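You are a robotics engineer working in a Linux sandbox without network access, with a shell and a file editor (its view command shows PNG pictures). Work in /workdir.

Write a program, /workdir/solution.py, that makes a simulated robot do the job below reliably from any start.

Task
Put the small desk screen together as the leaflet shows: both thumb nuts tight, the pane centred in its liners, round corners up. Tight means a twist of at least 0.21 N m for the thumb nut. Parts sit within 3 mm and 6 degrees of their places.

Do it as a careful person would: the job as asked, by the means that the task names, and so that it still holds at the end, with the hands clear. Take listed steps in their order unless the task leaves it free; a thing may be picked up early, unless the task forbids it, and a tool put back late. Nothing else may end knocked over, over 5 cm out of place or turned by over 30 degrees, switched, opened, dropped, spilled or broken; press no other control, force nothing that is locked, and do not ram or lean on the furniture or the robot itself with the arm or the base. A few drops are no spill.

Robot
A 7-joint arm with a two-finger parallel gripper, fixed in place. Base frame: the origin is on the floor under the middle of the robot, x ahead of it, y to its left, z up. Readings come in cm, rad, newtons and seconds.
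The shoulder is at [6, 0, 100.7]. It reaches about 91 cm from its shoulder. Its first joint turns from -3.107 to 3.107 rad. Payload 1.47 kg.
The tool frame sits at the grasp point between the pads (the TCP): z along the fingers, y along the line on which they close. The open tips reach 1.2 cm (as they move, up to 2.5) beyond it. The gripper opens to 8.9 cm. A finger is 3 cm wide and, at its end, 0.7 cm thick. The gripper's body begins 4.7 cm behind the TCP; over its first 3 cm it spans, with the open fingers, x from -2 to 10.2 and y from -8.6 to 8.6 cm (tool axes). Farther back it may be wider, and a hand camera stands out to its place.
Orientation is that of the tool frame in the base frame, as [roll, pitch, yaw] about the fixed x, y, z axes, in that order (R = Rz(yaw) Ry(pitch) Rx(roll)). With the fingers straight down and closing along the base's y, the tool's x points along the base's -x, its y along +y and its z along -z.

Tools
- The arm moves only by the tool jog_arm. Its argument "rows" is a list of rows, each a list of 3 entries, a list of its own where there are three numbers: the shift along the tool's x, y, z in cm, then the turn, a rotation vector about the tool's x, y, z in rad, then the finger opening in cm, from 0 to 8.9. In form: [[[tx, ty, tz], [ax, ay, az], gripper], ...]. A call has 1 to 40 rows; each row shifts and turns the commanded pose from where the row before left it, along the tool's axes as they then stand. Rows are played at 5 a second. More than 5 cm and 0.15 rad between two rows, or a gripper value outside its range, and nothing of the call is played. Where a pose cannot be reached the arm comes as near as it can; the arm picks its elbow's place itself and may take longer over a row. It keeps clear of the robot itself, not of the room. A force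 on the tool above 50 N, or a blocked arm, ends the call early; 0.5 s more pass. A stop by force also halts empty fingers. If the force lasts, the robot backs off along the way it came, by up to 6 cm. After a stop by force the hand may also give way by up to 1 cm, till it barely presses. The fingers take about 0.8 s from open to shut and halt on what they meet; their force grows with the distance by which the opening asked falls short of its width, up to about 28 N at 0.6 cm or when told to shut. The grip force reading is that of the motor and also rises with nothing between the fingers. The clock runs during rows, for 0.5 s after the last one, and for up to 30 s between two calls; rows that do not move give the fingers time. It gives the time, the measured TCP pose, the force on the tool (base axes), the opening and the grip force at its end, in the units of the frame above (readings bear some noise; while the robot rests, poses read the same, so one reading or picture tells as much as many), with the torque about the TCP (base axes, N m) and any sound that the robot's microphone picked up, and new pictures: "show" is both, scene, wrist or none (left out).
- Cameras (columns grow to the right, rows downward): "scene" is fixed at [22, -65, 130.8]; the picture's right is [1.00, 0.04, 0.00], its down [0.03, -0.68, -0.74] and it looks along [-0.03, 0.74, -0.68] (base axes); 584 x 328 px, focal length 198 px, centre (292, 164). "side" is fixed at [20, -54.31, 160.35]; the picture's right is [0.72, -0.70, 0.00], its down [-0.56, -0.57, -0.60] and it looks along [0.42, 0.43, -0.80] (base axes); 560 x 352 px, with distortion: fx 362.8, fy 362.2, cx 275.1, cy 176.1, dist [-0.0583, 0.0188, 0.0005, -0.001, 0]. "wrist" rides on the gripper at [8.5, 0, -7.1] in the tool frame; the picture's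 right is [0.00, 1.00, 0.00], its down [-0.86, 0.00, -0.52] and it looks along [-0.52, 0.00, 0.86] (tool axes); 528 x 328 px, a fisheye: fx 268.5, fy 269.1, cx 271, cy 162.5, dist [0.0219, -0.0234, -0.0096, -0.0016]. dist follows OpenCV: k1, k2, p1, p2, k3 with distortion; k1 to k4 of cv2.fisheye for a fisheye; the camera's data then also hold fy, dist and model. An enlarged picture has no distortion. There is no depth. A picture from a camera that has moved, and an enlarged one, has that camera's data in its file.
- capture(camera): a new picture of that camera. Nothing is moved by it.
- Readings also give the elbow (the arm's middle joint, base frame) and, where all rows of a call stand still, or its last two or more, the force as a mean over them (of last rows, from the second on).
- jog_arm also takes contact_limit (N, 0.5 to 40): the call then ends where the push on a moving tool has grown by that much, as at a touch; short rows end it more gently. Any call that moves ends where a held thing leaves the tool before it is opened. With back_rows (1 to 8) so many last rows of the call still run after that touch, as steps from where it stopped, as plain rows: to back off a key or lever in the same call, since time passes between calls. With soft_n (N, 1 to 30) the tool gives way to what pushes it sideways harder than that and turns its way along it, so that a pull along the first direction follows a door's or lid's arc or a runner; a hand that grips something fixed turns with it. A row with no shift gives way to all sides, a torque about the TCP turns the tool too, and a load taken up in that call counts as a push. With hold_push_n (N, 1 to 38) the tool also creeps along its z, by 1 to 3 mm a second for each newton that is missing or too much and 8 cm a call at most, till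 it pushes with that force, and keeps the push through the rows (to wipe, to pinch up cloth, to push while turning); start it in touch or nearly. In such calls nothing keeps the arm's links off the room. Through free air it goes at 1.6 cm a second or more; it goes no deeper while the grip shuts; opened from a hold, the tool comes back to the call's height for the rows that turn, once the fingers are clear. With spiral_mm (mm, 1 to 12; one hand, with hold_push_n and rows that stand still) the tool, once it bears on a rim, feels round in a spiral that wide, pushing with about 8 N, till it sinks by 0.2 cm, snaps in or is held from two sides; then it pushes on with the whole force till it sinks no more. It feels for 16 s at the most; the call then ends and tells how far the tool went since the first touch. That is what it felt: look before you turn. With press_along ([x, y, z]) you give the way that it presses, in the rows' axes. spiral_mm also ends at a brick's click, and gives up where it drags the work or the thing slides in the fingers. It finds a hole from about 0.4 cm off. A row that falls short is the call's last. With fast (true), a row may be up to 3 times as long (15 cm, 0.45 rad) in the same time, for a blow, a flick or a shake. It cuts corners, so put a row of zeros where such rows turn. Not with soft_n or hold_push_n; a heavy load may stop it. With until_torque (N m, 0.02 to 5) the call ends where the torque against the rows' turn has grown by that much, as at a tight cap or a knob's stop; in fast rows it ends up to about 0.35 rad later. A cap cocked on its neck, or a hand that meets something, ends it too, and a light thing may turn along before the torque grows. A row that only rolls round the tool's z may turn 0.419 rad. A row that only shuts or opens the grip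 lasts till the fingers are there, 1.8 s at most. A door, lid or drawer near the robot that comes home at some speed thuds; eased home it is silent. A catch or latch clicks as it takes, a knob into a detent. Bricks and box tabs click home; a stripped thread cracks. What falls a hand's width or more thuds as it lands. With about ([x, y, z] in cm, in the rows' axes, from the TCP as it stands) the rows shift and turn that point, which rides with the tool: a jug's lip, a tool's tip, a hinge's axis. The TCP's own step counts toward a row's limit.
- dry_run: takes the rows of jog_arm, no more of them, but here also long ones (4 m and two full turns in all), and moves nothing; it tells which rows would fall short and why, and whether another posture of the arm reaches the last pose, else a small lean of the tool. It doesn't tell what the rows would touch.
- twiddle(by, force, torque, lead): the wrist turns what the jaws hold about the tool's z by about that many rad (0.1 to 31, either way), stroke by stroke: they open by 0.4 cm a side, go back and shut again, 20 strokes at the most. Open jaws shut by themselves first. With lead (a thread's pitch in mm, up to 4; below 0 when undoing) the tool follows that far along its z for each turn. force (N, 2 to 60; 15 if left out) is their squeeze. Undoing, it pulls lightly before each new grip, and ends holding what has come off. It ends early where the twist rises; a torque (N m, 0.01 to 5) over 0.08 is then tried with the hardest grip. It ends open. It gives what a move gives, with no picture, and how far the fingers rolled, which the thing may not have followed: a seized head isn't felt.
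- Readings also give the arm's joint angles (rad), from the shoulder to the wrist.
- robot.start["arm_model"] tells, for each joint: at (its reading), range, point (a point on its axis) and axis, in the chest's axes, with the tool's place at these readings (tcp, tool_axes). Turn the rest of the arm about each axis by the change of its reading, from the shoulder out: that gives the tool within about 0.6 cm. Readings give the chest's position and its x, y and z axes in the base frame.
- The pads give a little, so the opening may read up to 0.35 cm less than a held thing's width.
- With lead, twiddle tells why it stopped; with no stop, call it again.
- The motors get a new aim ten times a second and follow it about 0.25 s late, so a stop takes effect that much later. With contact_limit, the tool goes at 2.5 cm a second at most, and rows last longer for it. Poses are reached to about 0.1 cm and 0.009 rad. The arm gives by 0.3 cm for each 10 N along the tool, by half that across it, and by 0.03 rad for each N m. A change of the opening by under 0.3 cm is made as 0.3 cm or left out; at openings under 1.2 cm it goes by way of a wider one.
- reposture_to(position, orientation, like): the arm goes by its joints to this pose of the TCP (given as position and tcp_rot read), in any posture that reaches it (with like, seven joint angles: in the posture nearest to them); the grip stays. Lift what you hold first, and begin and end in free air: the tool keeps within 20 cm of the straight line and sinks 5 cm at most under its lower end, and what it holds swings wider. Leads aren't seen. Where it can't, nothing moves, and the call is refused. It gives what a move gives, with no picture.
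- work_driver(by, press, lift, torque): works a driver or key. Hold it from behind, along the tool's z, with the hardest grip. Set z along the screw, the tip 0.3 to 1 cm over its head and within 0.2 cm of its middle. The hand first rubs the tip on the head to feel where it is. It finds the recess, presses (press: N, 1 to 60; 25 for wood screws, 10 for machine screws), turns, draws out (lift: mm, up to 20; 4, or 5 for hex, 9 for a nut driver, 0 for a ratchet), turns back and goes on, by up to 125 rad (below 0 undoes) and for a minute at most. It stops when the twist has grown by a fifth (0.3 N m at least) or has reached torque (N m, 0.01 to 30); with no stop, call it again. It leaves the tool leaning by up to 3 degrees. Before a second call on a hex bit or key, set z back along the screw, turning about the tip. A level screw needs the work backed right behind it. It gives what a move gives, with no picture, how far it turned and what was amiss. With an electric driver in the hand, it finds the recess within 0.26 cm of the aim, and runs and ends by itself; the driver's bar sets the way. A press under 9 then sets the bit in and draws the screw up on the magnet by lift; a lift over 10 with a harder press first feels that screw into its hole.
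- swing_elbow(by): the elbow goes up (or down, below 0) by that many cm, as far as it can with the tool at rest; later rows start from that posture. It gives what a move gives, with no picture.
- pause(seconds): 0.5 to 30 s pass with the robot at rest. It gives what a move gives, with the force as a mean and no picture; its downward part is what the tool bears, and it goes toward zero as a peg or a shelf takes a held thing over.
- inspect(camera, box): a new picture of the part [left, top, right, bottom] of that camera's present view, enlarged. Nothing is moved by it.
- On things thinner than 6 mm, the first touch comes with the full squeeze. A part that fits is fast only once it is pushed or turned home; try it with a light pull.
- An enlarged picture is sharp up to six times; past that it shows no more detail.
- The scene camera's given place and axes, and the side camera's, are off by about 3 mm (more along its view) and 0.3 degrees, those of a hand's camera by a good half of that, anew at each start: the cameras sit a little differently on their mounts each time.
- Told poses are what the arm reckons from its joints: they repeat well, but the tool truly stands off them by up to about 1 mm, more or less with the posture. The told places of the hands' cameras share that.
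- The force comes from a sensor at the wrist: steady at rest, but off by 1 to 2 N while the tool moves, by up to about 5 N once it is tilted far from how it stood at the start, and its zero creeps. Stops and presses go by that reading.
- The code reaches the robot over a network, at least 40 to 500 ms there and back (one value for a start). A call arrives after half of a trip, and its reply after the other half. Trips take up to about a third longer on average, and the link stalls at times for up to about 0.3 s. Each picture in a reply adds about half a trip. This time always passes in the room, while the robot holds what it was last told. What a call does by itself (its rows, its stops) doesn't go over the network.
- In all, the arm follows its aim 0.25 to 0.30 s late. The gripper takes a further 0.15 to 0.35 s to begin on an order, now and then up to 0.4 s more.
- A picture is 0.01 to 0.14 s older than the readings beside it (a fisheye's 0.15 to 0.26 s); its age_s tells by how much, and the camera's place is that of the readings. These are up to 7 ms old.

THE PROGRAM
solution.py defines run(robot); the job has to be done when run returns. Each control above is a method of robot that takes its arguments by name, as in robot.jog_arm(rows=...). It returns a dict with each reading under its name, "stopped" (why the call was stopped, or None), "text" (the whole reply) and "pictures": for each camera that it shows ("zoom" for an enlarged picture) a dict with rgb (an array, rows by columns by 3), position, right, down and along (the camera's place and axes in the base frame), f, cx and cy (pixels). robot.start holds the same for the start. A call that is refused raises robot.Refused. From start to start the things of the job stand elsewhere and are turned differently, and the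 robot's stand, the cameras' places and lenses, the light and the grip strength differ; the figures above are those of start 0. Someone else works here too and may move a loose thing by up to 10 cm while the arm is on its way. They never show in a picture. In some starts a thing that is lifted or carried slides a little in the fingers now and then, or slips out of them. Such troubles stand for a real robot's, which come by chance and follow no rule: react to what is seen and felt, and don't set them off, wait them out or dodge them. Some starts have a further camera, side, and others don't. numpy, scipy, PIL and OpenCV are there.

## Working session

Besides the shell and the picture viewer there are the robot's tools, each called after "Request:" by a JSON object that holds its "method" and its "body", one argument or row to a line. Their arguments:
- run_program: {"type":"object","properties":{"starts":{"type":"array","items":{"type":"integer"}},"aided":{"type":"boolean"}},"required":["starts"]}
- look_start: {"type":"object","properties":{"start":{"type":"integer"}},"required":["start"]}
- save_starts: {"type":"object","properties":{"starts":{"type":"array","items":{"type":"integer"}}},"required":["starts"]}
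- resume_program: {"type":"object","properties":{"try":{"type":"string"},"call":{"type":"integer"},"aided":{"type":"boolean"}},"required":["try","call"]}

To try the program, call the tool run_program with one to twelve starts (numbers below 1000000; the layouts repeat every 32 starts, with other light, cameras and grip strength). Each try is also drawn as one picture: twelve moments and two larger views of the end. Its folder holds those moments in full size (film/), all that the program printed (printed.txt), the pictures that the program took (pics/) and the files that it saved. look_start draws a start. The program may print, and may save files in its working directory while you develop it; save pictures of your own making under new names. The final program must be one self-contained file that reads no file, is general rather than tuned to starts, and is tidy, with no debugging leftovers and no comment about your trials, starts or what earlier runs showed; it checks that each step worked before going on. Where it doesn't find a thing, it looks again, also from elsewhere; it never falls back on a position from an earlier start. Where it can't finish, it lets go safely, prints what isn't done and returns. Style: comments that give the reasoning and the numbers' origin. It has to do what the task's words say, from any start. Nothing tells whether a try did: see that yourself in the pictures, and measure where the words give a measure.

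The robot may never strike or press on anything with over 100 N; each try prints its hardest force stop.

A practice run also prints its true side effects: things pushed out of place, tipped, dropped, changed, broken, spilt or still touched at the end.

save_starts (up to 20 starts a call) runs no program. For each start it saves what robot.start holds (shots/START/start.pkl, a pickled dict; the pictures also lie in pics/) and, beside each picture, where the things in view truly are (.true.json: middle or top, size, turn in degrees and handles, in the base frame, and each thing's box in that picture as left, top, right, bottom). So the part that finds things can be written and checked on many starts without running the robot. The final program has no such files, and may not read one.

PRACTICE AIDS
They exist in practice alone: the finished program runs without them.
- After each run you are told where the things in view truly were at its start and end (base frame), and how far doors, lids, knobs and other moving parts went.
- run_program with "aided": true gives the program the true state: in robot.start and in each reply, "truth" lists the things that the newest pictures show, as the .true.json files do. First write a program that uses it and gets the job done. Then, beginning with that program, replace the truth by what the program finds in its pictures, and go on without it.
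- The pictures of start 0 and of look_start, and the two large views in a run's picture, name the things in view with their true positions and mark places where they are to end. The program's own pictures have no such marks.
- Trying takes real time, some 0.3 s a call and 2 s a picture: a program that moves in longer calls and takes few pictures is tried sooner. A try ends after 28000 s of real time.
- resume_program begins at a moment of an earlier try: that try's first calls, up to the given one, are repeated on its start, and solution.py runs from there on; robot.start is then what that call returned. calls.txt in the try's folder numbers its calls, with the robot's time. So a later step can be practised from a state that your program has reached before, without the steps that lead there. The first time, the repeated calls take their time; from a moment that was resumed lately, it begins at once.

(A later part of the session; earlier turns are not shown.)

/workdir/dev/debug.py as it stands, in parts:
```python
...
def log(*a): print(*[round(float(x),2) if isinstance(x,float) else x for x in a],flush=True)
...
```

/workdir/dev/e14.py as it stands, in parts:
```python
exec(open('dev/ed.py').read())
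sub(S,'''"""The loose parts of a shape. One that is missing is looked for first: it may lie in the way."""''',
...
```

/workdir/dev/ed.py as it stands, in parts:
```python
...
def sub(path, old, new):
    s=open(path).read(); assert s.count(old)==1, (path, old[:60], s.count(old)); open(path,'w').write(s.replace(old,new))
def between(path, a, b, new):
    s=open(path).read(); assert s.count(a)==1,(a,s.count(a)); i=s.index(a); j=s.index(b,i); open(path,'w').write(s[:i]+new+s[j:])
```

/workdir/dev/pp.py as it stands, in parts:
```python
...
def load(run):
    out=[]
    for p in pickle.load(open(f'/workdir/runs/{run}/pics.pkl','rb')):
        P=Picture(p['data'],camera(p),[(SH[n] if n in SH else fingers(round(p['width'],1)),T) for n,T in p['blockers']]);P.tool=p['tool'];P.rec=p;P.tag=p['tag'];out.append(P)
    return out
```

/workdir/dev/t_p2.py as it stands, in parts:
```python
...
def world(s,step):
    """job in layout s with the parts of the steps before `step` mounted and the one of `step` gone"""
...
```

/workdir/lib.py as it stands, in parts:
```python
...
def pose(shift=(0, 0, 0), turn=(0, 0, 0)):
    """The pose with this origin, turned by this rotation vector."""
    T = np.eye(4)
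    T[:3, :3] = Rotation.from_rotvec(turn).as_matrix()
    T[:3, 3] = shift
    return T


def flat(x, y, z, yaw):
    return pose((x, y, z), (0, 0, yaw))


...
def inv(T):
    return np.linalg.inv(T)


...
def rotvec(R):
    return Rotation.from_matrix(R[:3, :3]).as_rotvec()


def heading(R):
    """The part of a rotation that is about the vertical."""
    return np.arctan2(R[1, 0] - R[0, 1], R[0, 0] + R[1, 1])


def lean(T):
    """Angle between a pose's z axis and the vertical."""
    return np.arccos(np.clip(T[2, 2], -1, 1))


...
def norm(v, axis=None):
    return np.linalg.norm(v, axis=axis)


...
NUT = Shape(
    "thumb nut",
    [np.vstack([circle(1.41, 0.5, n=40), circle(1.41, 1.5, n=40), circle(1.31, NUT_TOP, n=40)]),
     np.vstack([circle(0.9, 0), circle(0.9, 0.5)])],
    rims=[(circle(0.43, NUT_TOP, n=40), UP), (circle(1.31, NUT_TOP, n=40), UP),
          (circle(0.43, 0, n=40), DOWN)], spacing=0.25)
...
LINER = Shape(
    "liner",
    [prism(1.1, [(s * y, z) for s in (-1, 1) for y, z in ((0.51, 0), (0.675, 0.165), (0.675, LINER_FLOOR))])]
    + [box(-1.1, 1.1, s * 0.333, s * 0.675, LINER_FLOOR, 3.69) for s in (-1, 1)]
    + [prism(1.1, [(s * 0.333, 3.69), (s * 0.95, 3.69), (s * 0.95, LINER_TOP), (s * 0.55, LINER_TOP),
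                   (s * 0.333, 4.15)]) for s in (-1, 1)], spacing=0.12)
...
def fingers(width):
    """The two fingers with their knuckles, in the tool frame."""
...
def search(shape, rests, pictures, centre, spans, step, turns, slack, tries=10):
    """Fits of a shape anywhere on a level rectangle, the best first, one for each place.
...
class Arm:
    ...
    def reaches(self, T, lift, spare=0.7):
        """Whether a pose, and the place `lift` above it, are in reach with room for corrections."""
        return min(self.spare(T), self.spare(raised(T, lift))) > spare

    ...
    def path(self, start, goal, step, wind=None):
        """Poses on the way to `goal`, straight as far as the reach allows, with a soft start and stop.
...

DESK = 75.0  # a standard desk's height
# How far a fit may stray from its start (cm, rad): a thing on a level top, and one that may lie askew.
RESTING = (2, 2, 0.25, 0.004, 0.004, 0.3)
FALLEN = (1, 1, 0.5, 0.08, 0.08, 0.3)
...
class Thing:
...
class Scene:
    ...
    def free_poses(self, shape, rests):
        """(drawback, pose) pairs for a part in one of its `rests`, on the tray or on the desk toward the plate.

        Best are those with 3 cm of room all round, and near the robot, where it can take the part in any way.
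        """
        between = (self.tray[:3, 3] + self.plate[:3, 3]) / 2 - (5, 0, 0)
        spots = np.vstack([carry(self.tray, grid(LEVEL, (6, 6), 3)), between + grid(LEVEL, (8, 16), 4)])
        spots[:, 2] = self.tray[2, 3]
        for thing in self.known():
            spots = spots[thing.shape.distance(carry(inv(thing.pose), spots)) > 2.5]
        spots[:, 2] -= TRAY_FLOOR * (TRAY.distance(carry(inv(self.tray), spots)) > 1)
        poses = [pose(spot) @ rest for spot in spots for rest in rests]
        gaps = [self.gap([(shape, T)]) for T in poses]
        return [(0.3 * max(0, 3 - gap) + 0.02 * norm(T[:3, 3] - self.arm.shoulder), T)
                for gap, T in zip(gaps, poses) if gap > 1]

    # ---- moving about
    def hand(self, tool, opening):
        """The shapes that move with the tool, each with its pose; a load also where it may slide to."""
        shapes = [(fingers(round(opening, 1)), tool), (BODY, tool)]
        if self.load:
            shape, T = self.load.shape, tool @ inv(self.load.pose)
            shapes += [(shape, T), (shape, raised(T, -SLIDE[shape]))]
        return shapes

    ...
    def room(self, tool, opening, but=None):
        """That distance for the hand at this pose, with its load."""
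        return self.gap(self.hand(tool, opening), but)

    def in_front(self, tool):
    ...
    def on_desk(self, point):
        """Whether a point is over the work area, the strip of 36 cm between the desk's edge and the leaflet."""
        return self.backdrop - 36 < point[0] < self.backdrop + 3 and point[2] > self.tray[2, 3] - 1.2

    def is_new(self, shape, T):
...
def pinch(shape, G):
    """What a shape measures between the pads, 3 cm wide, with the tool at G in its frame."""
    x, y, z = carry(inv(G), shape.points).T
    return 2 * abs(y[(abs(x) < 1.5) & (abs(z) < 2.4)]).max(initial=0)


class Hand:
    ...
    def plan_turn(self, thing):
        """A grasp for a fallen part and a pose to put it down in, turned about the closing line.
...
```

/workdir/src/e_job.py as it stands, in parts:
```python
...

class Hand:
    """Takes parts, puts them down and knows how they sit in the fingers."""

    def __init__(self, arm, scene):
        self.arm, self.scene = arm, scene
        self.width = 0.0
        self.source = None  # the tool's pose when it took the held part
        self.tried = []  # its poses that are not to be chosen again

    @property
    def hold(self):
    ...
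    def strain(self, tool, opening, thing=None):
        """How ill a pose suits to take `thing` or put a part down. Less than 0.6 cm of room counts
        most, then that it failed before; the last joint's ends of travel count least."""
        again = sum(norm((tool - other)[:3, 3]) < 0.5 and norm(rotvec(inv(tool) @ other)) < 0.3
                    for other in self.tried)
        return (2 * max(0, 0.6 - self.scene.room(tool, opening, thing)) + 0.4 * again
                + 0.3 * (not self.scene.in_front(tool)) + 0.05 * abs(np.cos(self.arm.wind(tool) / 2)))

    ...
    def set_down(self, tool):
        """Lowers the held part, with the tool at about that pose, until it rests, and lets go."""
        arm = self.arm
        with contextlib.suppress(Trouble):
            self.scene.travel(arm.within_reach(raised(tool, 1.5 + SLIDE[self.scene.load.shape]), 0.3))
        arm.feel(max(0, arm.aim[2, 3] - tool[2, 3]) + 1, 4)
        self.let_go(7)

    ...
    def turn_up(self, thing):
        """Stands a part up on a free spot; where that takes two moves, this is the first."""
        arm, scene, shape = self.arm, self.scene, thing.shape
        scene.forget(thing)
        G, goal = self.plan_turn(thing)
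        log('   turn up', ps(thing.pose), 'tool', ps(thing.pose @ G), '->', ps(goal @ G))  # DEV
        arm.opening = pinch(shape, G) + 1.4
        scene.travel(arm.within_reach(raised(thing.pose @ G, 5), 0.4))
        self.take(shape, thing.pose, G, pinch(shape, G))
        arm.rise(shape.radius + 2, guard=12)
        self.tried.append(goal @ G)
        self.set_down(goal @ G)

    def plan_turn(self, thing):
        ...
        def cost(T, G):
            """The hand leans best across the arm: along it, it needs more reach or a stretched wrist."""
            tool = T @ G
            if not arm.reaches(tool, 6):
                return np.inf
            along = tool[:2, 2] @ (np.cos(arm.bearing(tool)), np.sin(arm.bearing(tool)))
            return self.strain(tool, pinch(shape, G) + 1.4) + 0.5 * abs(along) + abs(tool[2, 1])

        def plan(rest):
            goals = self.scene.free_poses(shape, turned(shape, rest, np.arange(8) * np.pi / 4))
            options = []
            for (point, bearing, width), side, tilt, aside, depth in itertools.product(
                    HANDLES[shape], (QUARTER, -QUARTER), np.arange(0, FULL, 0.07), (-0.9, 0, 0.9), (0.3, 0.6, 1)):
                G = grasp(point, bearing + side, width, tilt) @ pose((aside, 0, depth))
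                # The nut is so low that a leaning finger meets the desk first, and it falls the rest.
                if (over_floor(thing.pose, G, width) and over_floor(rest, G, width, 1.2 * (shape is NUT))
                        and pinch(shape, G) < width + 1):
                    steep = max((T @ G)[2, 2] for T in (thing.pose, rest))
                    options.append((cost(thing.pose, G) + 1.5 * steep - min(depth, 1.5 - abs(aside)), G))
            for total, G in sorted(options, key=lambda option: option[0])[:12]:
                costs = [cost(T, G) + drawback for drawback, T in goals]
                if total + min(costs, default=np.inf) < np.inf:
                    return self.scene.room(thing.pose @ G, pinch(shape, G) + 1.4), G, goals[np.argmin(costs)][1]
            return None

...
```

View /workdir/a.png

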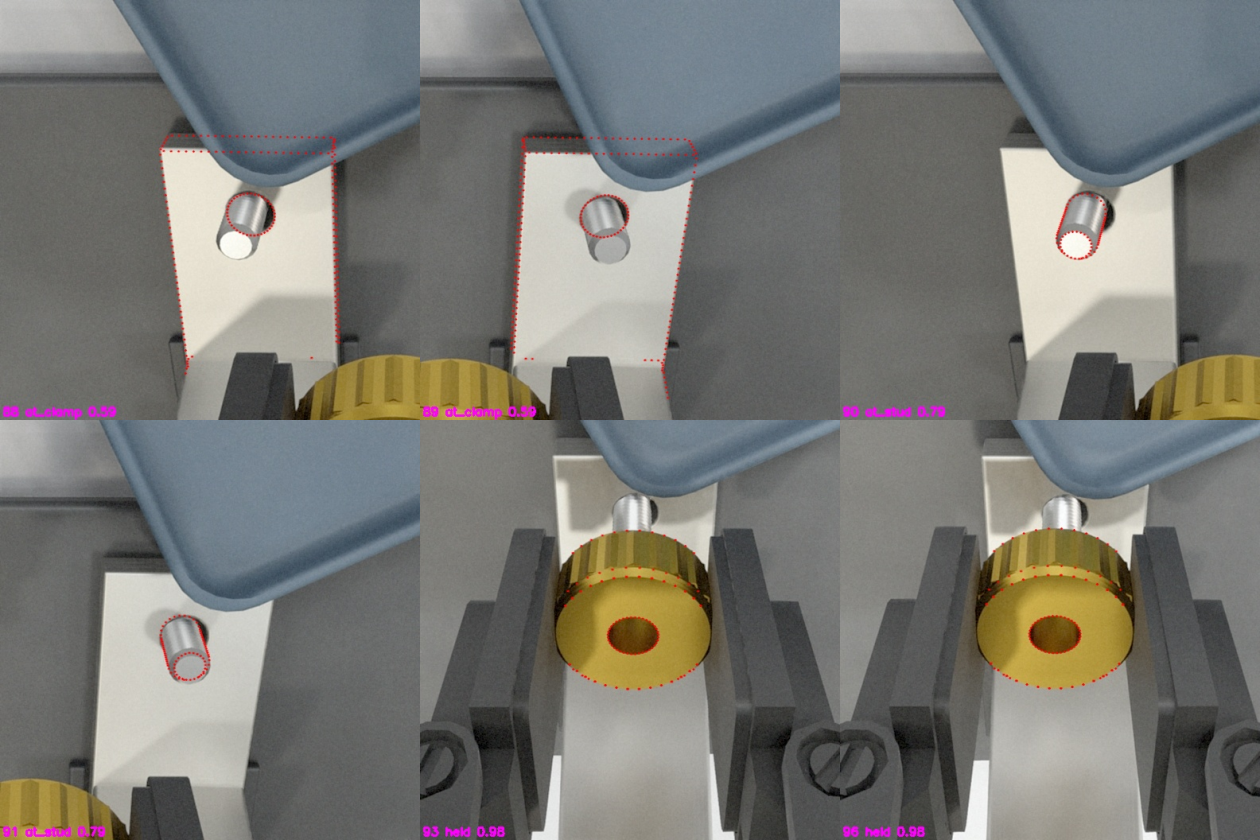

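```bash
cd /workdir && for s in 167 165 171; do echo "=== $s"; grep -n 'Trouble:\|Stopped\|Error\|together\|turn up\|DROPPED' runs/035_start$s/log.txt | cut -c1-170 | head -50; done; grep -n "def fingers" -A22 src/a_geom.py; grep -n "^RIM\|^TRAY" -A4 src/a_geom.py
```

```text
=== 167
20:DROPPED clamp row 5 of 29 near [60.07, 14.57, 83.95] yaw -144.7 lean 0.6
26:Trouble: forced drop.
67:DROPPED clamp row 7 of 31 near [59.94, 25.31, 84.09] yaw -146.3 lean 0.3
73:Trouble: forced drop.
114:DROPPED thumb nut row 23 of 30 near [62.22, -14.3, 85.03] yaw 98.7 lean 0.1
118:Trouble: forced drop.
155:DROPPED thumb nut row 6 of 20 near [58.42, 13.16, 80.51] yaw 34.0 lean 0.1
159:Trouble: forced drop.
192:DROPPED liner row 2 of 32 near [54.14, 26.75, 85.48] yaw -107.8 lean 0.2
196:Trouble: forced drop.
206:   turn up [48.86, 18.74, 75.18] yaw 91.1 lean 30.1 tool [48.71, 21.12, 80.09] yaw -80.1 lean 165.0 -> [46.54, 0.23, 80.54] yaw -90.0 lean 164.9
209:Trouble: the liner is not between the fingers.
225:   turn up [51.47, 35.31, 76.0] yaw 98.0 lean 85.1 tool [55.63, 35.93, 78.52] yaw 173.7 lean 177.8 -> [48.51, 0.6, 78.23] yaw -180.0 lean 178.1
234:   turn up [44.28, 0.58, 75.67] yaw 89.8 lean 86.0 tool [48.63, 0.58, 77.78] yaw 5.6 lean 178.3 -> [48.62, 0.6, 77.89] yaw 0.0 lean 178.9
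252:   turn up [44.31, 0.57, 75.64] yaw 90.4 lean 85.3 tool [47.74, 0.6, 77.81] yaw 5.6 lean 178.9 -> [47.72, 0.6, 77.9] yaw 0.0 lean 178.9
262:   turn up [44.24, 0.52, 75.67] yaw 89.8 lean 85.0 tool [47.55, 0.52, 77.86] yaw 172.2 lean 177.7 -> [47.62, 0.6, 77.9] yaw -180.0 lean 178.1
279:   turn up [44.34, 0.61, 75.63] yaw 89.8 lean 85.7 tool [46.88, 0.62, 77.8] yaw 13.0 lean 178.6 -> [46.82, 0.6, 77.92] yaw 0.0 lean 178.9
286:Trouble: the liner cannot be stood up within reach.
294:   turn up [44.26, 0.57, 75.69] yaw 89.8 lean 84.9 tool [46.67, 0.57, 77.85] yaw 177.7 lean 177.6 -> [46.72, 0.6, 77.74] yaw -180.0 lean 178.1
303:   turn up [44.29, 0.6, 75.65] yaw 89.8 lean 85.6 tool [46.12, 0.61, 77.95] yaw 166.7 lean 178.4 -> [46.11, 0.6, 77.91] yaw -180.0 lean 178.1
312:   turn up [44.39, 0.58, 75.69] yaw 90.0 lean 84.6 tool [45.28, 0.58, 77.98] yaw -179.8 lean 177.4 -> [45.21, 0.6, 77.88] yaw -180.0 lean 178.1
321:   turn up [44.35, 0.54, 75.65] yaw 89.8 lean 85.8 tool [44.39, 0.55, 77.89] yaw 176.7 lean 178.5 -> [44.32, 0.6, 77.85] yaw -180.0 lean 178.1
330:   turn up [44.34, 0.56, 75.65] yaw 89.8 lean 85.1 tool [46.27, 0.56, 77.92] yaw 22.0 lean 179.1 -> [46.23, 0.6, 77.86] yaw 0.0 lean 178.9
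337:Trouble: the liner cannot be stood up within reach.
345:   turn up [44.22, 0.6, 75.62] yaw 89.9 lean 85.7 tool [45.28, 0.6, 77.89] yaw 8.6 lean 178.5 -> [45.35, 0.61, 77.89] yaw 0.0 lean 178.9
355:   turn up [44.28, 0.56, 75.67] yaw 89.9 lean 84.8 tool [44.4, 0.56, 77.97] yaw 19.8 lean 179.4 -> [44.45, 0.61, 77.91] yaw 0.0 lean 178.9
365:   turn up [44.19, 0.59, 75.64] yaw 90.5 lean 84.9 tool [48.4, 0.64, 77.87] yaw 175.9 lean 177.7 -> [48.53, -3.39, 77.81] yaw -180.0 lean 178.1
374:   turn up [44.3, -3.37, 75.67] yaw 89.0 lean 85.3 tool [47.63, -3.41, 77.85] yaw 166.0 lean 178.1 -> [47.63, -3.39, 77.78] yaw -180.0 lean 178.1
383:   turn up [44.46, -3.48, 75.64] yaw 90.0 lean 85.9 tool [47.01, -3.47, 77.8] yaw 6.7 lean 178.3 -> [46.83, -3.39, 77.8] yaw 0.0 lean 178.9
390:Trouble: the liner cannot be stood up within reach.
399:   turn up [44.25, -3.42, 75.64] yaw 89.9 lean 85.5 tool [47.68, -3.41, 77.8] yaw 12.6 lean 178.7 -> [47.79, -3.47, 77.91] yaw 0.0 lean 178.9
409:   turn up [44.32, -3.5, 75.66] yaw 89.5 lean 85.6 tool [48.65, -3.51, 77.8] yaw 16.0 lean 178.6 -> [48.69, -3.47, 77.89] yaw 0.0 lean 178.9
419:   turn up [44.34, -3.41, 75.56] yaw 89.2 lean 85.6 tool [46.76, -3.44, 77.99] yaw 177.8 lean 178.3 -> [46.78, -3.47, 78.18] yaw -180.0 lean 178.1
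428:   turn up [44.43, -3.51, 75.67] yaw 89.7 lean 85.5 tool [46.26, -3.51, 77.97] yaw 169.2 lean 178.2 -> [46.19, -3.47, 78.05] yaw -180.0 lean 178.1
444:   turn up [44.46, -3.53, 75.64] yaw 89.6 lean 85.4 tool [45.39, -3.52, 77.91] yaw 168.6 lean 178.2 -> [45.29, -3.47, 78.02] yaw -180.0 lean 178.1
451:Trouble: the liner cannot be stood up within reach.
459:   turn up [44.41, -3.49, 75.69] yaw 90.0 lean 85.5 tool [44.44, -3.48, 77.94] yaw 169.4 lean 178.2 -> [44.45, -3.51, 77.98] yaw -180.0 lean 178.1
468:   turn up [44.51, -3.58, 75.69] yaw 89.9 lean 85.4 tool [44.65, -3.57, 77.98] yaw 11.2 lean 178.8 -> [44.57, -3.51, 78.02] yaw 0.0 lean 178.9
478:   turn up [44.41, -3.5, 75.65] yaw 90.2 lean 85.6 tool [45.46, -3.49, 77.92] yaw 9.9 lean 178.7 -> [45.47, -3.51, 78.01] yaw 0.0 lean 178.9
488:   turn up [44.43, -3.48, 75.66] yaw 90.2 lean 85.5 tool [46.22, -3.47, 77.98] yaw -5.3 lean 177.2 -> [46.35, 0.82, 78.05] yaw -45.0 lean 177.1
498:   turn up [45.06, 2.05, 75.64] yaw 44.4 lean 85.4 tool [47.23, -0.1, 78.27] yaw 138.4 lean 165.8 -> [46.68, -1.88, 78.32] yaw -90.0 lean 108.8
505:Trouble: the liner cannot be stood up within reach.
541:DROPPED liner row 4 of 16 near [52.28, 2.52, 85.55] yaw 49.1 lean 0.0
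545:Trouble: forced drop.
574:The screen is put together.
=== 165
21:DROPPED clamp row 27 of 60 near [71.89, 1.08, 83.0] yaw 82.2 lean 0.2
27:Trouble: forced drop.
65:DROPPED clamp row 0 of 11 near [59.11, 20.55, 82.65] yaw -78.0 lean 0.3
71:Trouble: forced drop.
109:DROPPED thumb nut row 18 of 35 near [59.16, -6.82, 81.23] yaw -23.2 lean 0.1
113:Trouble: forced drop.
234:Trouble: no thumb nut was found.
283:Trouble: no thumb nut was found.
285:Stopped: no thumb nut was found. Not done: thumb nut 2, liner 1, liner 2.
=== 171
20:DROPPED clamp row 42 of 55 near [66.04, -16.5, 83.09] yaw -2.4 lean 0.3
26:Trouble: forced drop.
80:DROPPED clamp row 48 of 57 near [61.97, -1.57, 84.26] yaw 7.0 lean 2.5
86:Trouble: forced drop.
139:DROPPED thumb nut row 17 of 27 near [59.8, -15.33, 85.0] yaw -51.0 lean 0.3
143:Trouble: forced drop.
201:DROPPED thumb nut row 17 of 37 near [54.81, 6.37, 80.81] yaw 13.8 lean 0.2
205:Trouble: forced drop.
241:DROPPED liner row 18 of 29 near [64.3, -10.44, 85.48] yaw -44.3 lean 0.5
245:Trouble: forced drop.
253:   turn up [64.23, -6.16, 76.83] yaw -29.3 lean 90.3 tool [67.39, -7.93, 78.88] yaw 151.0 lean 164.9 -> [48.38, -6.31, 78.44] yaw -90.0 lean 104.8
287:DROPPED liner row 12 of 24 near [59.06, 6.75, 82.42] yaw -36.7 lean 0.4
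291:Trouble: forced drop.
299:   turn up [58.82, 10.33, 76.46] yaw -10.8 lean 90.2 tool [62.96, 9.57, 78.54] yaw 170.5 lean 149.0 -> [48.42, -2.23, 79.04] yaw 90.0 lean 120.8
329:The screen is put together.
273:def fingers(width):
274-    """The two fingers with their knuckles, in the tool frame."""
275-    tip, inner = fingertip(width), width / 2
276-    sections = [(0.75, 1.55, tip), (1.4, 1.6, tip - 3.5), (2.1, 1.9, tip - 4.6), (4.5, 1.9, tip - 7.5)]
277-    return Shape("fingers", [[[sx * half, side * (inner + y), z] for thick, half, z in pair
278-                              for sx in (-1, 1) for y in (0, thick)]
279-                             for pair in zip(sections, sections[1:]) for side in (-1, 1)], spacing=1.0)
280-
281-
282-def finger_outline(width):
283-    """What the hand's camera sees of the wide open fingers against the desk: on each, the pad's
284-    end and far side, and the end and the two-stepped back of the plate that carries it."""
285-    return Lines([[(x, side * (width / 2 + y), z) for x, y, z in line] for side in (-1, 1) for line in (
286-        ((-1.2, 0, 1.04), (1.2, 0, 1.04)), ((-1.39, 0, -2.2), (-1.39, 0, 0.8)),
287-        ((1.5, 0.25, 1.06), (1.5, 0.6, 1.06)), ((1.5, 0.76, -0.1), (1.5, 0.76, 1)),
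288-        ((1.5, 0.85, -2.2), (1.5, 0.85, -0.7)))])
289-
290-
291-# The gripper's body with the camera on its +x side, and the forearm's end behind it.
292-BODY = Shape("hand", [box(-2, 2, -8.6, 8.6, -7.7, -4.7), box(-4.5, 4.5, -6, 6, -25, -7.7),
293-                      box(0, 10.5, -4.5, 4.5, -12, -4.7)], spacing=1.0)
294-
295-
247:TRAY_FLOOR = 0.4
248:TRAY = Shape("tray", [box(-12, 12, -11, 11, 0, 1.1)], spacing=0.5)
249:RIM = Shape("rim", [side for s in (-1, 1) for side in (box(s * 11.6, s * 12, -11, 11, 0, 0.7),
250-                                                       box(-12, 12, s * 10.6, s * 11, 0, 0.7))], spacing=0.3)
251-
252-# The ways in which the small parts can lie, upright first: on the broad faces of their hulls. With
253-# each goes the turn about the vertical after which it looks the same again.
```

```bash
cd /workdir && cat dev/t_p2.py; sed -n 192,262p runs/035_start167/log.txt | cut -c1-200 | grep -v '^  #'; sed -n 252,262p src/a_geom.py
```

```text
import sys,time; sys.path.insert(0,'/workdir/dev')
from reach import *
def world(s,step):
    """job in layout s with the parts of the steps before `step` mounted and the one of `step` gone"""
    j=job(s); T=truth(s); sc=j.scene
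    pk=pickle.load(open(sorted(f for f in glob.glob('/workdir/runs/0[23][089]_*/pics.pkl') if int(f.split('/')[3][:3])>=28 and int(f.split('start')[1].split('/')[0])%32==s)[0],'rb'))
    t=[q for q in pk if q['tag']=='tray' and q['fits'][0][2]>.78][0]['fits'][0][1]; sc.tray=flat(*t[:2,3],75.4,heading(t)); sc.backdrop=sc.plate[0,3]+14
    things=[]
    for shape in (CLAMP,NUT,LINER):
        fs=[f[1] for f in [q for q in pk if q['tag']==shape.name][0]['fits']]
        things+=[Thing(shape,flat(*f[:2,3],75.4,heading(f))) for f in sorted(fs,key=lambda f:f[1,3])]
    steps=j.steps(); sc.mounted=[m for st in steps[:step] for m in st[4]]; sc.loose=things[step+1:]
    return j,things[step],sc.plate@steps[step][4][0][1]
if __name__=='__main__':
  rng=np.random.default_rng(int(sys.argv[1]))
  for s in range(int(sys.argv[1]),32,int(sys.argv[2])):
    for step,k in eval(sys.argv[3]):
        j,src,goal=world(s,step); sc=j.scene; shape=src.shape
        for _ in range(200):
            f=rng.uniform(0,1); p=(1-f)*src.middle+f*carry(goal,shape.middle)+np.r_[rng.normal(size=2)*2,0]; p[2]=75.4
            if PLATE.distance(carry(inv(sc.plate),p[None]))[0]<0: p[2]=75.8
            elif TRAY.distance(carry(inv(sc.tray),p[None]))[0]>0: p[2]=75.0
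            T=flat(*p,rng.uniform(0,6.28))@RESTS[shape][k][0]
            if min(t.shape.distance(carry(inv(t.pose)@T,shape.points)).min() for t in sc.known() if t.shape is not RIM)>-0.05: break
        th=Thing(shape,T); t=time.time()
        try:
            G,goal=j.hand.plan_turn(th); a,b=th.pose@G,goal@G
            print(s,step,shape.name[-5:],k,'at',p[:2].round(),'w %.1f'%pinch(shape,G),'leans %.0f %.0f'%(180-np.degrees(lean(a)),180-np.degrees(lean(b))),'room %.1f %.1f'%(sc.room(a,pinch(shape,G)+1.4),sc.room(b,4)),'->lean %.0f'%np.degrees(lean(goal)),carry(goal,shape.middle).round(),'t %.0f'%(time.time()-t),flush=True)
        except Trouble as e: print(s,step,shape.name,k,'FAIL',p,'t %.0f'%(time.time()-t),flush=True)
DROPPED liner row 2 of 32 near [54.14, 26.75, 85.48] yaw -107.8 lean 0.2
   TRUTH {'name': 'clamp liner', 'centre': [53.7, 35.6, 76.2], 'size': [2.2, 1.9, 4.5], 'yaw': 98.0, 'tilt': 86, 'foot_top_z': [75.1, 77.4]}
   TRUTH {'name': 'clamp liner', 'centre': [53.6, 29.1, 77.6], 'size': [2.2, 1.9, 4.5], 'yaw': -111.0, 'tilt': 0, 'foot_top_z': [75.4, 79.9]}
Trouble: forced drop.
t: 464.1 | position: [54.17, 26.73, 91.07] | tcp_rot: [-3.138, 0.0, -0.309] | wrist_force: [0.4, 0.1, -0.2] | mean force: [0.32, 0.11, -0.15] | wrist_torque: [-0.01, 0.04, 0.02] | width: 0.0 | grip_fo
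FIT 65 foot plate foot plate [59.22, -8.85, 75.29] yaw 89.7 lean 0.1 share 0.91
FIT 66 tray tray [59.86, 26.09, 74.58] yaw 88.9 lean 0.0 share 0.98
FIT 67 liner liner [53.49, 29.12, 75.3] yaw 69.0 lean 0.0 share 0.85
FIT 67 liner liner [54.98, 35.38, 75.5] yaw 5.5 lean 0.0 share 0.57
FIT 68 examine liner [53.56, 29.06, 75.37] yaw 69.1 lean 0.2 share 0.88
FIT 69 examine liner [53.56, 29.06, 75.37] yaw 69.1 lean 0.2 share 0.88
FIT 70 examine liner [48.86, 18.74, 75.18] yaw 91.1 lean 30.1 share 0.78
FIT 71 examine liner [48.86, 18.74, 75.18] yaw 91.1 lean 30.1 share 0.78
   turn up [48.86, 18.74, 75.18] yaw 91.1 lean 30.1 tool [48.71, 21.12, 80.09] yaw -80.1 lean 165.0 -> [46.54, 0.23, 80.54] yaw -90.0 lean 164.9
Trouble: the liner is not between the fingers.
t: 537.2 | position: [48.68, 21.1, 80.07] | tcp_rot: [3.121, 0.258, 1.587] | wrist_force: [0.3, 0.2, -0.2] | mean force: [0.32, 0.18, -0.21] | wrist_torque: [-0.02, 0.03, 0.02] | width: 2.88 | grip_fo
FIT 72 foot plate foot plate [59.26, -8.9, 75.27] yaw 89.6 lean 0.1 share 0.92
FIT 73 tray tray [59.83, 26.1, 74.57] yaw 89.0 lean 0.0 share 0.97
FIT 74 liner liner [53.53, 29.13, 75.34] yaw 69.0 lean 0.0 share 0.84
FIT 74 liner liner [55.05, 35.41, 75.46] yaw 5.3 lean 0.0 share 0.53
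FIT 75 examine liner [48.7, 17.23, 76.36] yaw 81.4 lean 87.2 share 0.48
FIT 76 examine liner [48.7, 17.23, 76.36] yaw 81.4 lean 87.2 share 0.48
FIT 77 hunt liner [38.51, 10.35, 75.57] yaw 134.4 lean 1.6 share 0.66
FIT 77 hunt liner [39.92, 8.63, 75.45] yaw 133.6 lean 1.8 share 0.51
FIT 78 examine liner [38.95, 6.35, 75.49] yaw 0.1 lean 4.6 share 0.47
FIT 79 examine liner [38.95, 6.35, 75.49] yaw 0.1 lean 4.6 share 0.47
FIT 80 hunt liner [51.39, 35.16, 76.29] yaw 97.9 lean 84.5 share 0.68
FIT 80 hunt liner [38.47, 10.5, 80.27] yaw -77.2 lean 178.1 share 0.64
FIT 81 examine liner [51.47, 35.31, 76.0] yaw 98.0 lean 85.1 share 0.82
FIT 82 examine liner [51.47, 35.31, 76.0] yaw 98.0 lean 85.1 share 0.82
   turn up [51.47, 35.31, 76.0] yaw 98.0 lean 85.1 tool [55.63, 35.93, 78.52] yaw 173.7 lean 177.8 -> [48.51, 0.6, 78.23] yaw -180.0 lean 178.1
   carry at 6
FIT 83 examine liner [44.28, 0.58, 75.67] yaw 89.8 lean 86.0 share 0.82
FIT 84 examine liner [44.28, 0.58, 75.67] yaw 89.8 lean 86.0 share 0.82
   turn up [44.28, 0.58, 75.67] yaw 89.8 lean 86.0 tool [48.63, 0.58, 77.78] yaw 5.6 lean 178.3 -> [48.62, 0.6, 77.89] yaw 0.0 lean 178.9
   carry at 2
FIT 85 examine liner [44.31, 0.55, 75.59] yaw 90.2 lean 85.8 share 0.76
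FIT 86 examine liner [44.31, 0.55, 75.59] yaw 90.2 lean 85.8 share 0.76
FIT 87 hunt liner [39.24, 1.2, 75.62] yaw 91.2 lean 10.2 share 0.63
FIT 87 hunt liner [40.12, -0.5, 75.31] yaw 89.2 lean 3.9 share 0.52
FIT 88 examine liner [47.93, 0.56, 75.71] yaw -85.7 lean 86.0 share 0.57
FIT 89 examine liner [47.93, 0.56, 75.71] yaw -85.7 lean 86.0 share 0.57
FIT 90 hunt liner [44.29, 0.58, 75.62] yaw 90.0 lean 85.6 share 0.98
FIT 90 hunt liner [38.9, 2.06, 75.42] yaw -137.6 lean 85.0 share 0.64
FIT 91 examine liner [44.31, 0.57, 75.64] yaw 90.4 lean 85.3 share 0.86
FIT 92 examine liner [44.31, 0.57, 75.64] yaw 90.4 lean 85.3 share 0.86
   turn up [44.31, 0.57, 75.64] yaw 90.4 lean 85.3 tool [47.74, 0.6, 77.81] yaw 5.6 lean 178.9 -> [47.72, 0.6, 77.9] yaw 0.0 lean 178.9
   carry at 2
FIT 93 examine liner [44.24, 0.52, 75.67] yaw 89.8 lean 85.0 share 0.87
FIT 94 examine liner [44.24, 0.52, 75.67] yaw 89.8 lean 85.0 share 0.87
   turn up [44.24, 0.52, 75.67] yaw 89.8 lean 85.0 tool [47.55, 0.52, 77.86] yaw 172.2 lean 177.7 -> [47.62, 0.6, 77.9] yaw -180.0 lean 178.1
# The ways in which the small parts can lie, upright first: on the broad faces of their hulls. With
# each goes the turn about the vertical after which it looks the same again.
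RESTS = {shape: [(shape.lying(turn), period) for turn, period in ways] for shape, ways in {
    CLAMP: [((0, 0, 0), FULL), ((0, 1.62, 0), FULL), ((0, -1.62, 0), FULL), ((-1.73, 0, 0), FULL),
            ((2.38, 0, 0), FULL)],
    NUT: [((0, 0, 0), 0), ((QUARTER, 0, 0), FULL), ((np.pi, 0, 0), 0)],
    LINER: [((0, 0, 0), np.pi), ((1.49, 0, 0), FULL), ((0, QUARTER, 0), FULL), ((np.pi, 0, 0), np.pi)],
}.items()}


def joined(name, parts):
```

```bash
cd /workdir && cat > dev/t_wid.py <<'E'
import glob,re,collections,numpy as np
out=collections.defaultdict(list)
for f in sorted(glob.glob('/workdir/runs/03*/log.txt')):
    L=open(f).read().split('\n'); kind=None
    for i,l in enumerate(L):
        if 'turn up' in l: kind='turn'
        m=re.match(r'FIT \d+ (clamp|thumb nut|liner) (clamp|thumb nut|liner)',l)
        if m: kind=m.group(1)
        if "{'contact_limit': 6}" in l and 'g=0' in l and i+1<len(L) and "'contact_limit': 12" in L[i+1] and kind:
            g=lambda s,k: float(re.search(k+r'=([-\d.]+)',s).group(1))
            F=lambda s: eval(re.search(r'F=(\[.*?\])',s).group(1))[2]
            if 'left the tool' in L[i+1]: continue
            out[kind].append((round(g(L[i+1],' w')-(g(l,' w')-(1.4 if kind=='turn' else 1.2)),2),round(F(L[i+1])-F(l),1),f.split('/')[3]))
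for k,v in out.items():
    w=np.array([a[0] for a in v]); F=np.array([a[1] for a in v])
    print(k,len(v),np.percentile(w,[0,5,50,95,100]),np.percentile(F,[0,5,50,95,100]))
    print('  ',sorted(v)[-6:]); print('  ',sorted(v,key=lambda a:a[1])[:6])
E
python3 dev/t_wid.py; grep -n "def fingertip" -B2 -A6 src/a_geom.py
```

```text
clamp 125 [-0.56 -0.09  0.01  0.08  0.16] [-2.3 -2.  -1.6 -1.2 -1. ]
   [(0.08, -1.4, '034_start152'), (0.08, -1.2, '034_start144'), (0.09, -2.0, '034_start156'), (0.09, -1.7, '034_start136'), (0.09, -1.4, '035_start165'), (0.16, -1.5, '030_start107')]
   [(-0.02, -2.3, '030_start102'), (0.05, -2.1, '034_start152'), (-0.02, -2.1, '035_start160'), (-0.03, -2.1, '035_start165'), (0.0, -2.1, '035_start173'), (-0.04, -2.0, '030_start102')]
thumb nut 117 [-0.18  -0.112 -0.02   0.08   0.18 ] [-1.3  -1.1  -0.8  -0.48 -0.2 ]
   [(0.08, -0.6, '035_start163'), (0.14, -0.6, '034_start137'), (0.15, -0.6, '035_start174'), (0.16, -1.3, '035_start171'), (0.17, -0.3, '030_start102'), (0.18, -0.7, '035_start164')]
   [(-0.02, -1.3, '034_start152'), (-0.1, -1.3, '034_start152'), (0.16, -1.3, '035_start171'), (-0.06, -1.2, '035_start165'), (-0.06, -1.1, '030_start82'), (0.05, -1.1, '030_start86')]
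turn 97 [-0.17  -0.11  -0.06   0.172  0.32 ] [-5.5  -1.92 -0.5  -0.1   0.2 ]
   [(0.17, -2.0, '034_start147'), (0.18, -1.5, '034_start154'), (0.21, -1.6, '035_start174'), (0.22, -1.6, '035_start164'), (0.24, -1.5, '035_start171'), (0.32, -3.5, '035_start164')]
   [(0.03, -5.5, '035_start160'), (0.32, -3.5, '035_start164'), (-0.07, -3.0, '035_start167'), (0.17, -2.0, '034_start144'), (0.17, -2.0, '034_start147'), (-0.02, -1.9, '035_start173')]
liner 106 [-0.18   -0.17   -0.08   -0.0225 -0.02  ] [-0.7   -0.575 -0.3    0.     0.3  ]
   [(-0.02, -0.4, '034_start148'), (-0.02, -0.4, '035_start170'), (-0.02, -0.4, '035_start175'), (-0.02, -0.2, '034_start148'), (-0.02, -0.2, '035_start175'), (-0.02, -0.1, '035_start175')]
   [(-0.05, -0.7, '034_start144'), (-0.16, -0.6, '030_start78'), (-0.16, -0.6, '030_start95'), (-0.15, -0.6, '034_start136'), (-0.13, -0.6, '034_start147'), (-0.03, -0.6, '034_start152')]
265-
266-
267:def fingertip(width):
268-    """How far the tips reach beyond the TCP: they swing on 5.5 cm links, from 1.2 to 2.5 cm."""
269-    return np.sqrt(5.5 ** 2 - (width / 2 - 0.9) ** 2) - 3.0
270-
271-
272-@functools.lru_cache
273-def fingers(width):
```

```bash
cd /workdir && for s in 160 167; do python3 - <<E
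import re
L=open('/workdir/runs/035_start$s/log.txt').read().split('\n')
F=lambda s: eval(re.search(r'F=(\[.*?\])',s).group(1))[2]
for i,l in enumerate(L):
    if "{'contact_limit': 6}" in l and "'contact_limit': 12" in L[i+1] and F(L[i+1])-F(l)<-2.5:
        print('\n'.join(x[:260] for x in L[i-4:i+7])); print()
E
done
```

```text
FIT 50 examine thumb nut [61.74, -3.99, 76.81] yaw 26.9 lean 159.7 share 0.77
FIT 51 examine thumb nut [61.74, -3.99, 76.81] yaw 26.9 lean 159.7 share 0.77
   turn up [61.74, -3.99, 76.81] yaw 26.9 lean 159.7 tool [62.0, -4.48, 78.3] yaw -62.1 lean 144.6 -> [53.54, -21.28, 77.5] yaw 45.0 lean 145.7
  #159 jog_ n=10 {'contact_limit': 8} t=463.0 p=[61.99, -4.48, 83.28] F=[-0.3, -0.1, 0.1] T=[0.05, -0.01, 0.0] w=4.17 g=0.0 q3,7=-0.6,0.5,-2.3 
  #161 jog_ n=11 {'contact_limit': 6} t=467.3 p=[62.13, -4.47, 78.57] F=[-0.8, 0.4, 5.0] T=[-0.4, -0.16, -0.05] w=4.17 g=0.1 q3,7=-0.6,0.5,-2.3 
  #163 jog_ n=9 {'contact_limit': 12} t=471.6 p=[62.06, -4.52, 81.89] F=[-0.3, 0.1, -0.5] T=[0.03, 0.0, 0.01] w=2.8 g=27.5 q3,7=-0.6,0.5,-2.3 
   carry at 4
  #167 jog_ n=7 {'contact_limit': 8} t=487.5 p=[53.45, -21.21, 79.56] F=[-0.1, 0.2, -0.4] T=[-0.05, 0.03, -0.02] w=2.8 g=28.4 q3,7=-0.4,-0.2,1.0 
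  #168 jog_ n=21 {'contact_limit': 4} t=491.1 p=[53.53, -21.23, 77.92] F=[-0.6, 0.3, 0.7] T=[-0.03, 0.01, -0.02] w=2.8 g=27.7 q3,7=-0.4,-0.2,0.9 ["stopped in row 14: the force on the tool changed by as much as was asked; the commanded pose now lies on the row'
FIT 52 examine thumb nut [54.35, -20.12, 76.19] yaw 125.4 lean 89.3 share 0.79
FIT 53 examine thumb nut [54.35, -20.12, 76.19] yaw 125.4 lean 89.3 share 0.79

FIT 81 examine liner [51.47, 35.31, 76.0] yaw 98.0 lean 85.1 share 0.82
FIT 82 examine liner [51.47, 35.31, 76.0] yaw 98.0 lean 85.1 share 0.82
   turn up [51.47, 35.31, 76.0] yaw 98.0 lean 85.1 tool [55.63, 35.93, 78.52] yaw 173.7 lean 177.8 -> [48.51, 0.6, 78.23] yaw -180.0 lean 178.1
  #273 jog_ n=9 {'contact_limit': 8} t=647.5 p=[55.67, 35.87, 83.51] F=[0.2, 0.1, 0.3] T=[0.0, 0.02, 0.03] w=3.59 g=0.0 q3,7=0.5,0.2,0.6 
  #275 jog_ n=12 {'contact_limit': 6} t=651.7 p=[55.72, 35.96, 78.63] F=[-0.3, -0.4, 3.2] T=[0.04, 0.1, 0.05] w=3.59 g=0.1 q3,7=0.5,0.2,0.6 
  #277 jog_ n=11 {'contact_limit': 12} t=656.3 p=[55.61, 35.94, 83.2] F=[-0.1, 0.2, 0.2] T=[-0.01, -0.01, 0.02] w=2.12 g=27.5 q3,7=0.5,0.2,0.6 
   carry at 6
  #280 jog_ n=10 {'contact_limit': 8} t=663.7 p=[48.46, 0.58, 80.68] F=[0.3, 0.5, 0.2] T=[-0.05, 0.04, 0.03] w=2.12 g=28.4 q3,7=0.1,-0.0,0.0 
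  #281 jog_ n=24 {'contact_limit': 4} t=668.0 p=[48.51, 0.6, 78.21] F=[0.5, 0.2, 0.1] T=[-0.01, 0.08, 0.02] w=2.12 g=27.9 q3,7=0.0,-0.0,0.0 ["stopped in row 18: the force on the tool changed by as much as was asked; the commanded pose now lies on the row's lin
FIT 83 examine liner [44.28, 0.58, 75.67] yaw 89.8 lean 86.0 share 0.82
FIT 84 examine liner [44.28, 0.58, 75.67] yaw 89.8 lean 86.0 share 0.82
```

```bash
cd /workdir && cp -r src src_v8 && cat > dev/e15.py <<'E'
exec(open('dev/ed.py').read())
sub(S,'''        """That distance for the hand at this pose, with its load."""
        return self.gap(self.hand(tool, opening), but)
''','''        """That distance for the hand at this pose, with its load, and with the 0.7 cm by which each
        finger moves to take a part: what lies in that stroke would be pinched along with it."""
        return self.gap([*self.hand(tool, opening), (fingers(round(max(0, opening - 1.4), 1)), tool)], but)
''')
sub(S,'''        """Whether a point is over the work area, the strip of 36 cm between the desk's edge and the leaflet."""
        return self.backdrop - 36 < point[0] < self.backdrop + 3 and point[2] > self.tray[2, 3] - 1.2
''','''        """Whether a point is over the work area: the strip of 36 cm between the desk's edge and the
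        leaflet, as far as the hand reaches when it leans outward."""
        return (self.backdrop - 36 < point[0] < self.backdrop + 3 and point[2] > self.tray[2, 3] - 1.2
                and norm((point - self.arm.shoulder)[:2]) < self.arm.span + 15)
''')
sub(S,'''        Best are those with 3 cm of room all round, and near the robot, where it can take the part in any way.
        """''','''        Best are those with 3 cm of room all round, and near the robot, where it can take the part in
        any way; but not within 12 cm of the desk's edge, over which a falling part might bounce.
        """''')
sub(S,'''        return [(0.3 * max(0, 3 - gap) + 0.02 * norm(T[:3, 3] - self.arm.shoulder), T)
                for gap, T in zip(gaps, poses) if gap > 1]''','''        return [(0.3 * max(0, 3 - gap) + 0.02 * norm(T[:3, 3] - self.arm.shoulder)
                 + 0.05 * max(0, self.backdrop - WORK_DEPTH + 12 - T[0, 3]), T)
                for gap, T in zip(gaps, poses) if gap > 1]''')
sub(S,'''DESK = 75.0  # a standard desk's height
''','''DESK = 75.0  # a standard desk's height
WORK_DEPTH = 36  # from the desk's front edge to the leaflet
''')
sub(S,'''        """Whether a point is over the work area: the strip of 36 cm between the desk's edge and the
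        leaflet, as far as the hand reaches when it leans outward."""
        return (self.backdrop - 36 < point[0]''','''        """Whether a point is over the desk before the leaflet, as far as a leaning hand reaches."""
        return (self.backdrop - WORK_DEPTH < point[0]''')
sub(J,'''        self.tried = []  # its poses that are not to be chosen again
''','''        self.tried = []  # its poses that are not to be chosen again
        self.laid = []  # the poses in which fallen parts were put down
''')
sub(J,'''class Hand:
''','''def repeats(T, others, within):
    """How many of the poses lie `within` cm of T and are turned much as it is."""
    return sum(norm((T - other)[:3, 3]) < within and norm(rotvec(inv(T) @ other)) < 0.3 for other in others)


class Hand:
''')
between(J,'''        again = sum(norm((tool - other)''','''                + 0.3 * (not self.scene.in_front''','''        return (2 * max(0, 0.6 - self.scene.room(tool, opening, thing)) + 0.4 * repeats(tool, self.tried, 0.5)
''')
sub(J,'''        self.tried.append(goal @ G)
        self.set_down(goal @ G)''','''        self.laid.append(goal)
        self.set_down(goal @ G)''')
sub(J,'''                costs = [cost(T, G) + drawback for drawback, T in goals]
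''','''                # Where a part was laid before and still needs turning, it is not laid so again.
                costs = [cost(T, G) + drawback + repeats(T, self.laid, 6) for drawback, T in goals]
''')
E
python3 dev/e15.py; grep -n "def strain" -A8 src/e_job.py; cat dev/ed.py; ./build.sh dev; cat dev/reach.py | head -30
```

```text
136:    def strain(self, tool, opening, thing=None):
137-        """How ill a pose suits to take `thing` or put a part down. Less than 0.6 cm of room counts
138-        most, then that it failed before; the last joint's ends of travel count least."""
139-        return (2 * max(0, 0.6 - self.scene.room(tool, opening, thing)) + 0.4 * repeats(tool, self.tried, 0.5)
140-                + 0.3 * (not self.scene.in_front(tool)) + 0.05 * abs(np.cos(self.arm.wind(tool) / 2)))
141-
142-    def let_go(self, rise):
143-        arm, scene = self.arm, self.scene
144-        if not scene.placed:
A,S,J,G,V='src/c_arm.py','src/d_scene.py','src/e_job.py','src/a_geom.py','src/b_vision.py'
def sub(path, old, new):
    s=open(path).read(); assert s.count(old)==1, (path, old[:60], s.count(old)); open(path,'w').write(s.replace(old,new))
def between(path, a, b, new):
    s=open(path).read(); assert s.count(a)==1,(a,s.count(a)); i=s.index(a); j=s.index(b,i); open(path,'w').write(s[:i]+new+s[j:])
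1939 solution.py
import sys,json,glob,pickle
sys.path.insert(0,'/workdir')
from lib import *
import lib
lib.log=lambda *a:None
np.set_printoptions(precision=2,suppress=True,linewidth=200)
def truth(s):
    T={}
    for f in glob.glob(f'/workdir/shots/{s}/**/*.true.json',recursive=True):
        d=json.load(open(f)); d=d if isinstance(d,list) else d.get('things',d)
        for t in d: T.setdefault(t['name'],t)
    return T
class R: pass
def job(s):
    r=R(); r.start=pickle.load(open(f'/workdir/shots/{s}/start.pkl','rb')); j=Job(r); T=truth(s)
    p,q=T['screen foot plate'],T['frosted pane']
    j.scene.plate=flat(*p['centre'][:2],75.2,np.radians(p['yaw'])); j.scene.pane=Thing(PANE,flat(*q['centre'][:2],76.2,np.radians(q['yaw'])))
    return j
if __name__=='__main__':
  for s in range(32):
    j=job(s);a=j.arm;T=j.scene.pane.pose
    rows=[(np.degrees(np.pi-lean(G)),a.spare(T@G),a.spare(raised(T@G,6)),a.spare(j.pane_home(G)@G),a.spare(raised(j.pane_home(G)@G,5))) for G in j.pane_grasps()]
    rows=np.array(rows); ok=rows[:,1:].min(1)>0.7
    best=rows[rows[:,1:].min(1).argmax()]
    print(s,'first',rows[ok][0] if ok.any() else None,'best',best, j.robot.start['position'],j.robot.start['joint angles'][:3])
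```

```bash
cd /workdir && cat > dev/t_164.py <<'E'
import sys; sys.path.insert(0,'/workdir/dev')
from t_p2 import *
j,src,goal=world(4,3); sc=j.scene
sc.plate=flat(63.05,-9.7,75.2,np.radians(-116.9)); sc.tray=flat(66.83,25.43,75.4,np.radians(92.9)); sc.backdrop=77
print('span',j.arm.span,j.arm.shoulder)
T=pose((66.4,12.1,76.58),(0,0,np.radians(-54.3)))@pose(turn=(np.pi,0,0))
tool=pose((65.52,12.14,77.86),(0,0,np.radians(61)))@pose(turn=(np.pi,0,0))
print('room old',sc.gap(sc.hand(tool,4.2)),'new',sc.room(tool,4.2))
t=time.time(); G,goal=j.hand.plan_turn(Thing(NUT,T)); a,b=T@G,goal@G
print(a[:3,3],np.degrees(heading(a)),180-np.degrees(lean(a)),sc.room(a,pinch(NUT,G)+1.4),goal[:3,3],np.degrees(lean(goal)),time.time()-t)
# 167
j,src,goal=world(7,4); sc=j.scene
sc.plate=flat(59.26,-8.9,75.27,np.radians(89.6)); sc.tray=flat(59.83,26.1,75.4,np.radians(89)); sc.backdrop=73.26
T=pose((44.3,.57,75.65),(0,0,np.radians(90)))@pose(turn=(1.49,0,0))
for k in range(5):
    t=time.time(); G,goal=j.hand.plan_turn(Thing(LINER,T)); a,b=T@G,goal@G
    print(a[:3,3],180-np.degrees(lean(a)),sc.room(a,pinch(LINER,G)+1.4),goal[:3,3],np.degrees(heading(goal)),np.degrees(lean(goal)),time.time()-t)
    j.hand.laid.append(goal); T=goal
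    if lean(goal)<.1: break
E
python3 dev/t_164.py
```

```text
span 64.87766517360598 [  5.99   0.01 100.7 ]
room old -0.41760581252419104 new -0.41760581252419104
[66.49 11.19 77.85] 95.69999999995636 0.4817054662130147 0.4749913688174523 [51.94 -0.13 76.6 ] 180.0 9.815510988235474
[48.39  0.57 77.9 ] 5.912082609151298 1.1230719625676757 [48.14  3.01 75.66] -135.0 85.37071147449267 2.20180082321167
[45.09  6.06 78.12] 45.263665815335 2.8172056102084753 [46.55  0.6  75.  ] 180.0 0.0 0.9910702705383301
```

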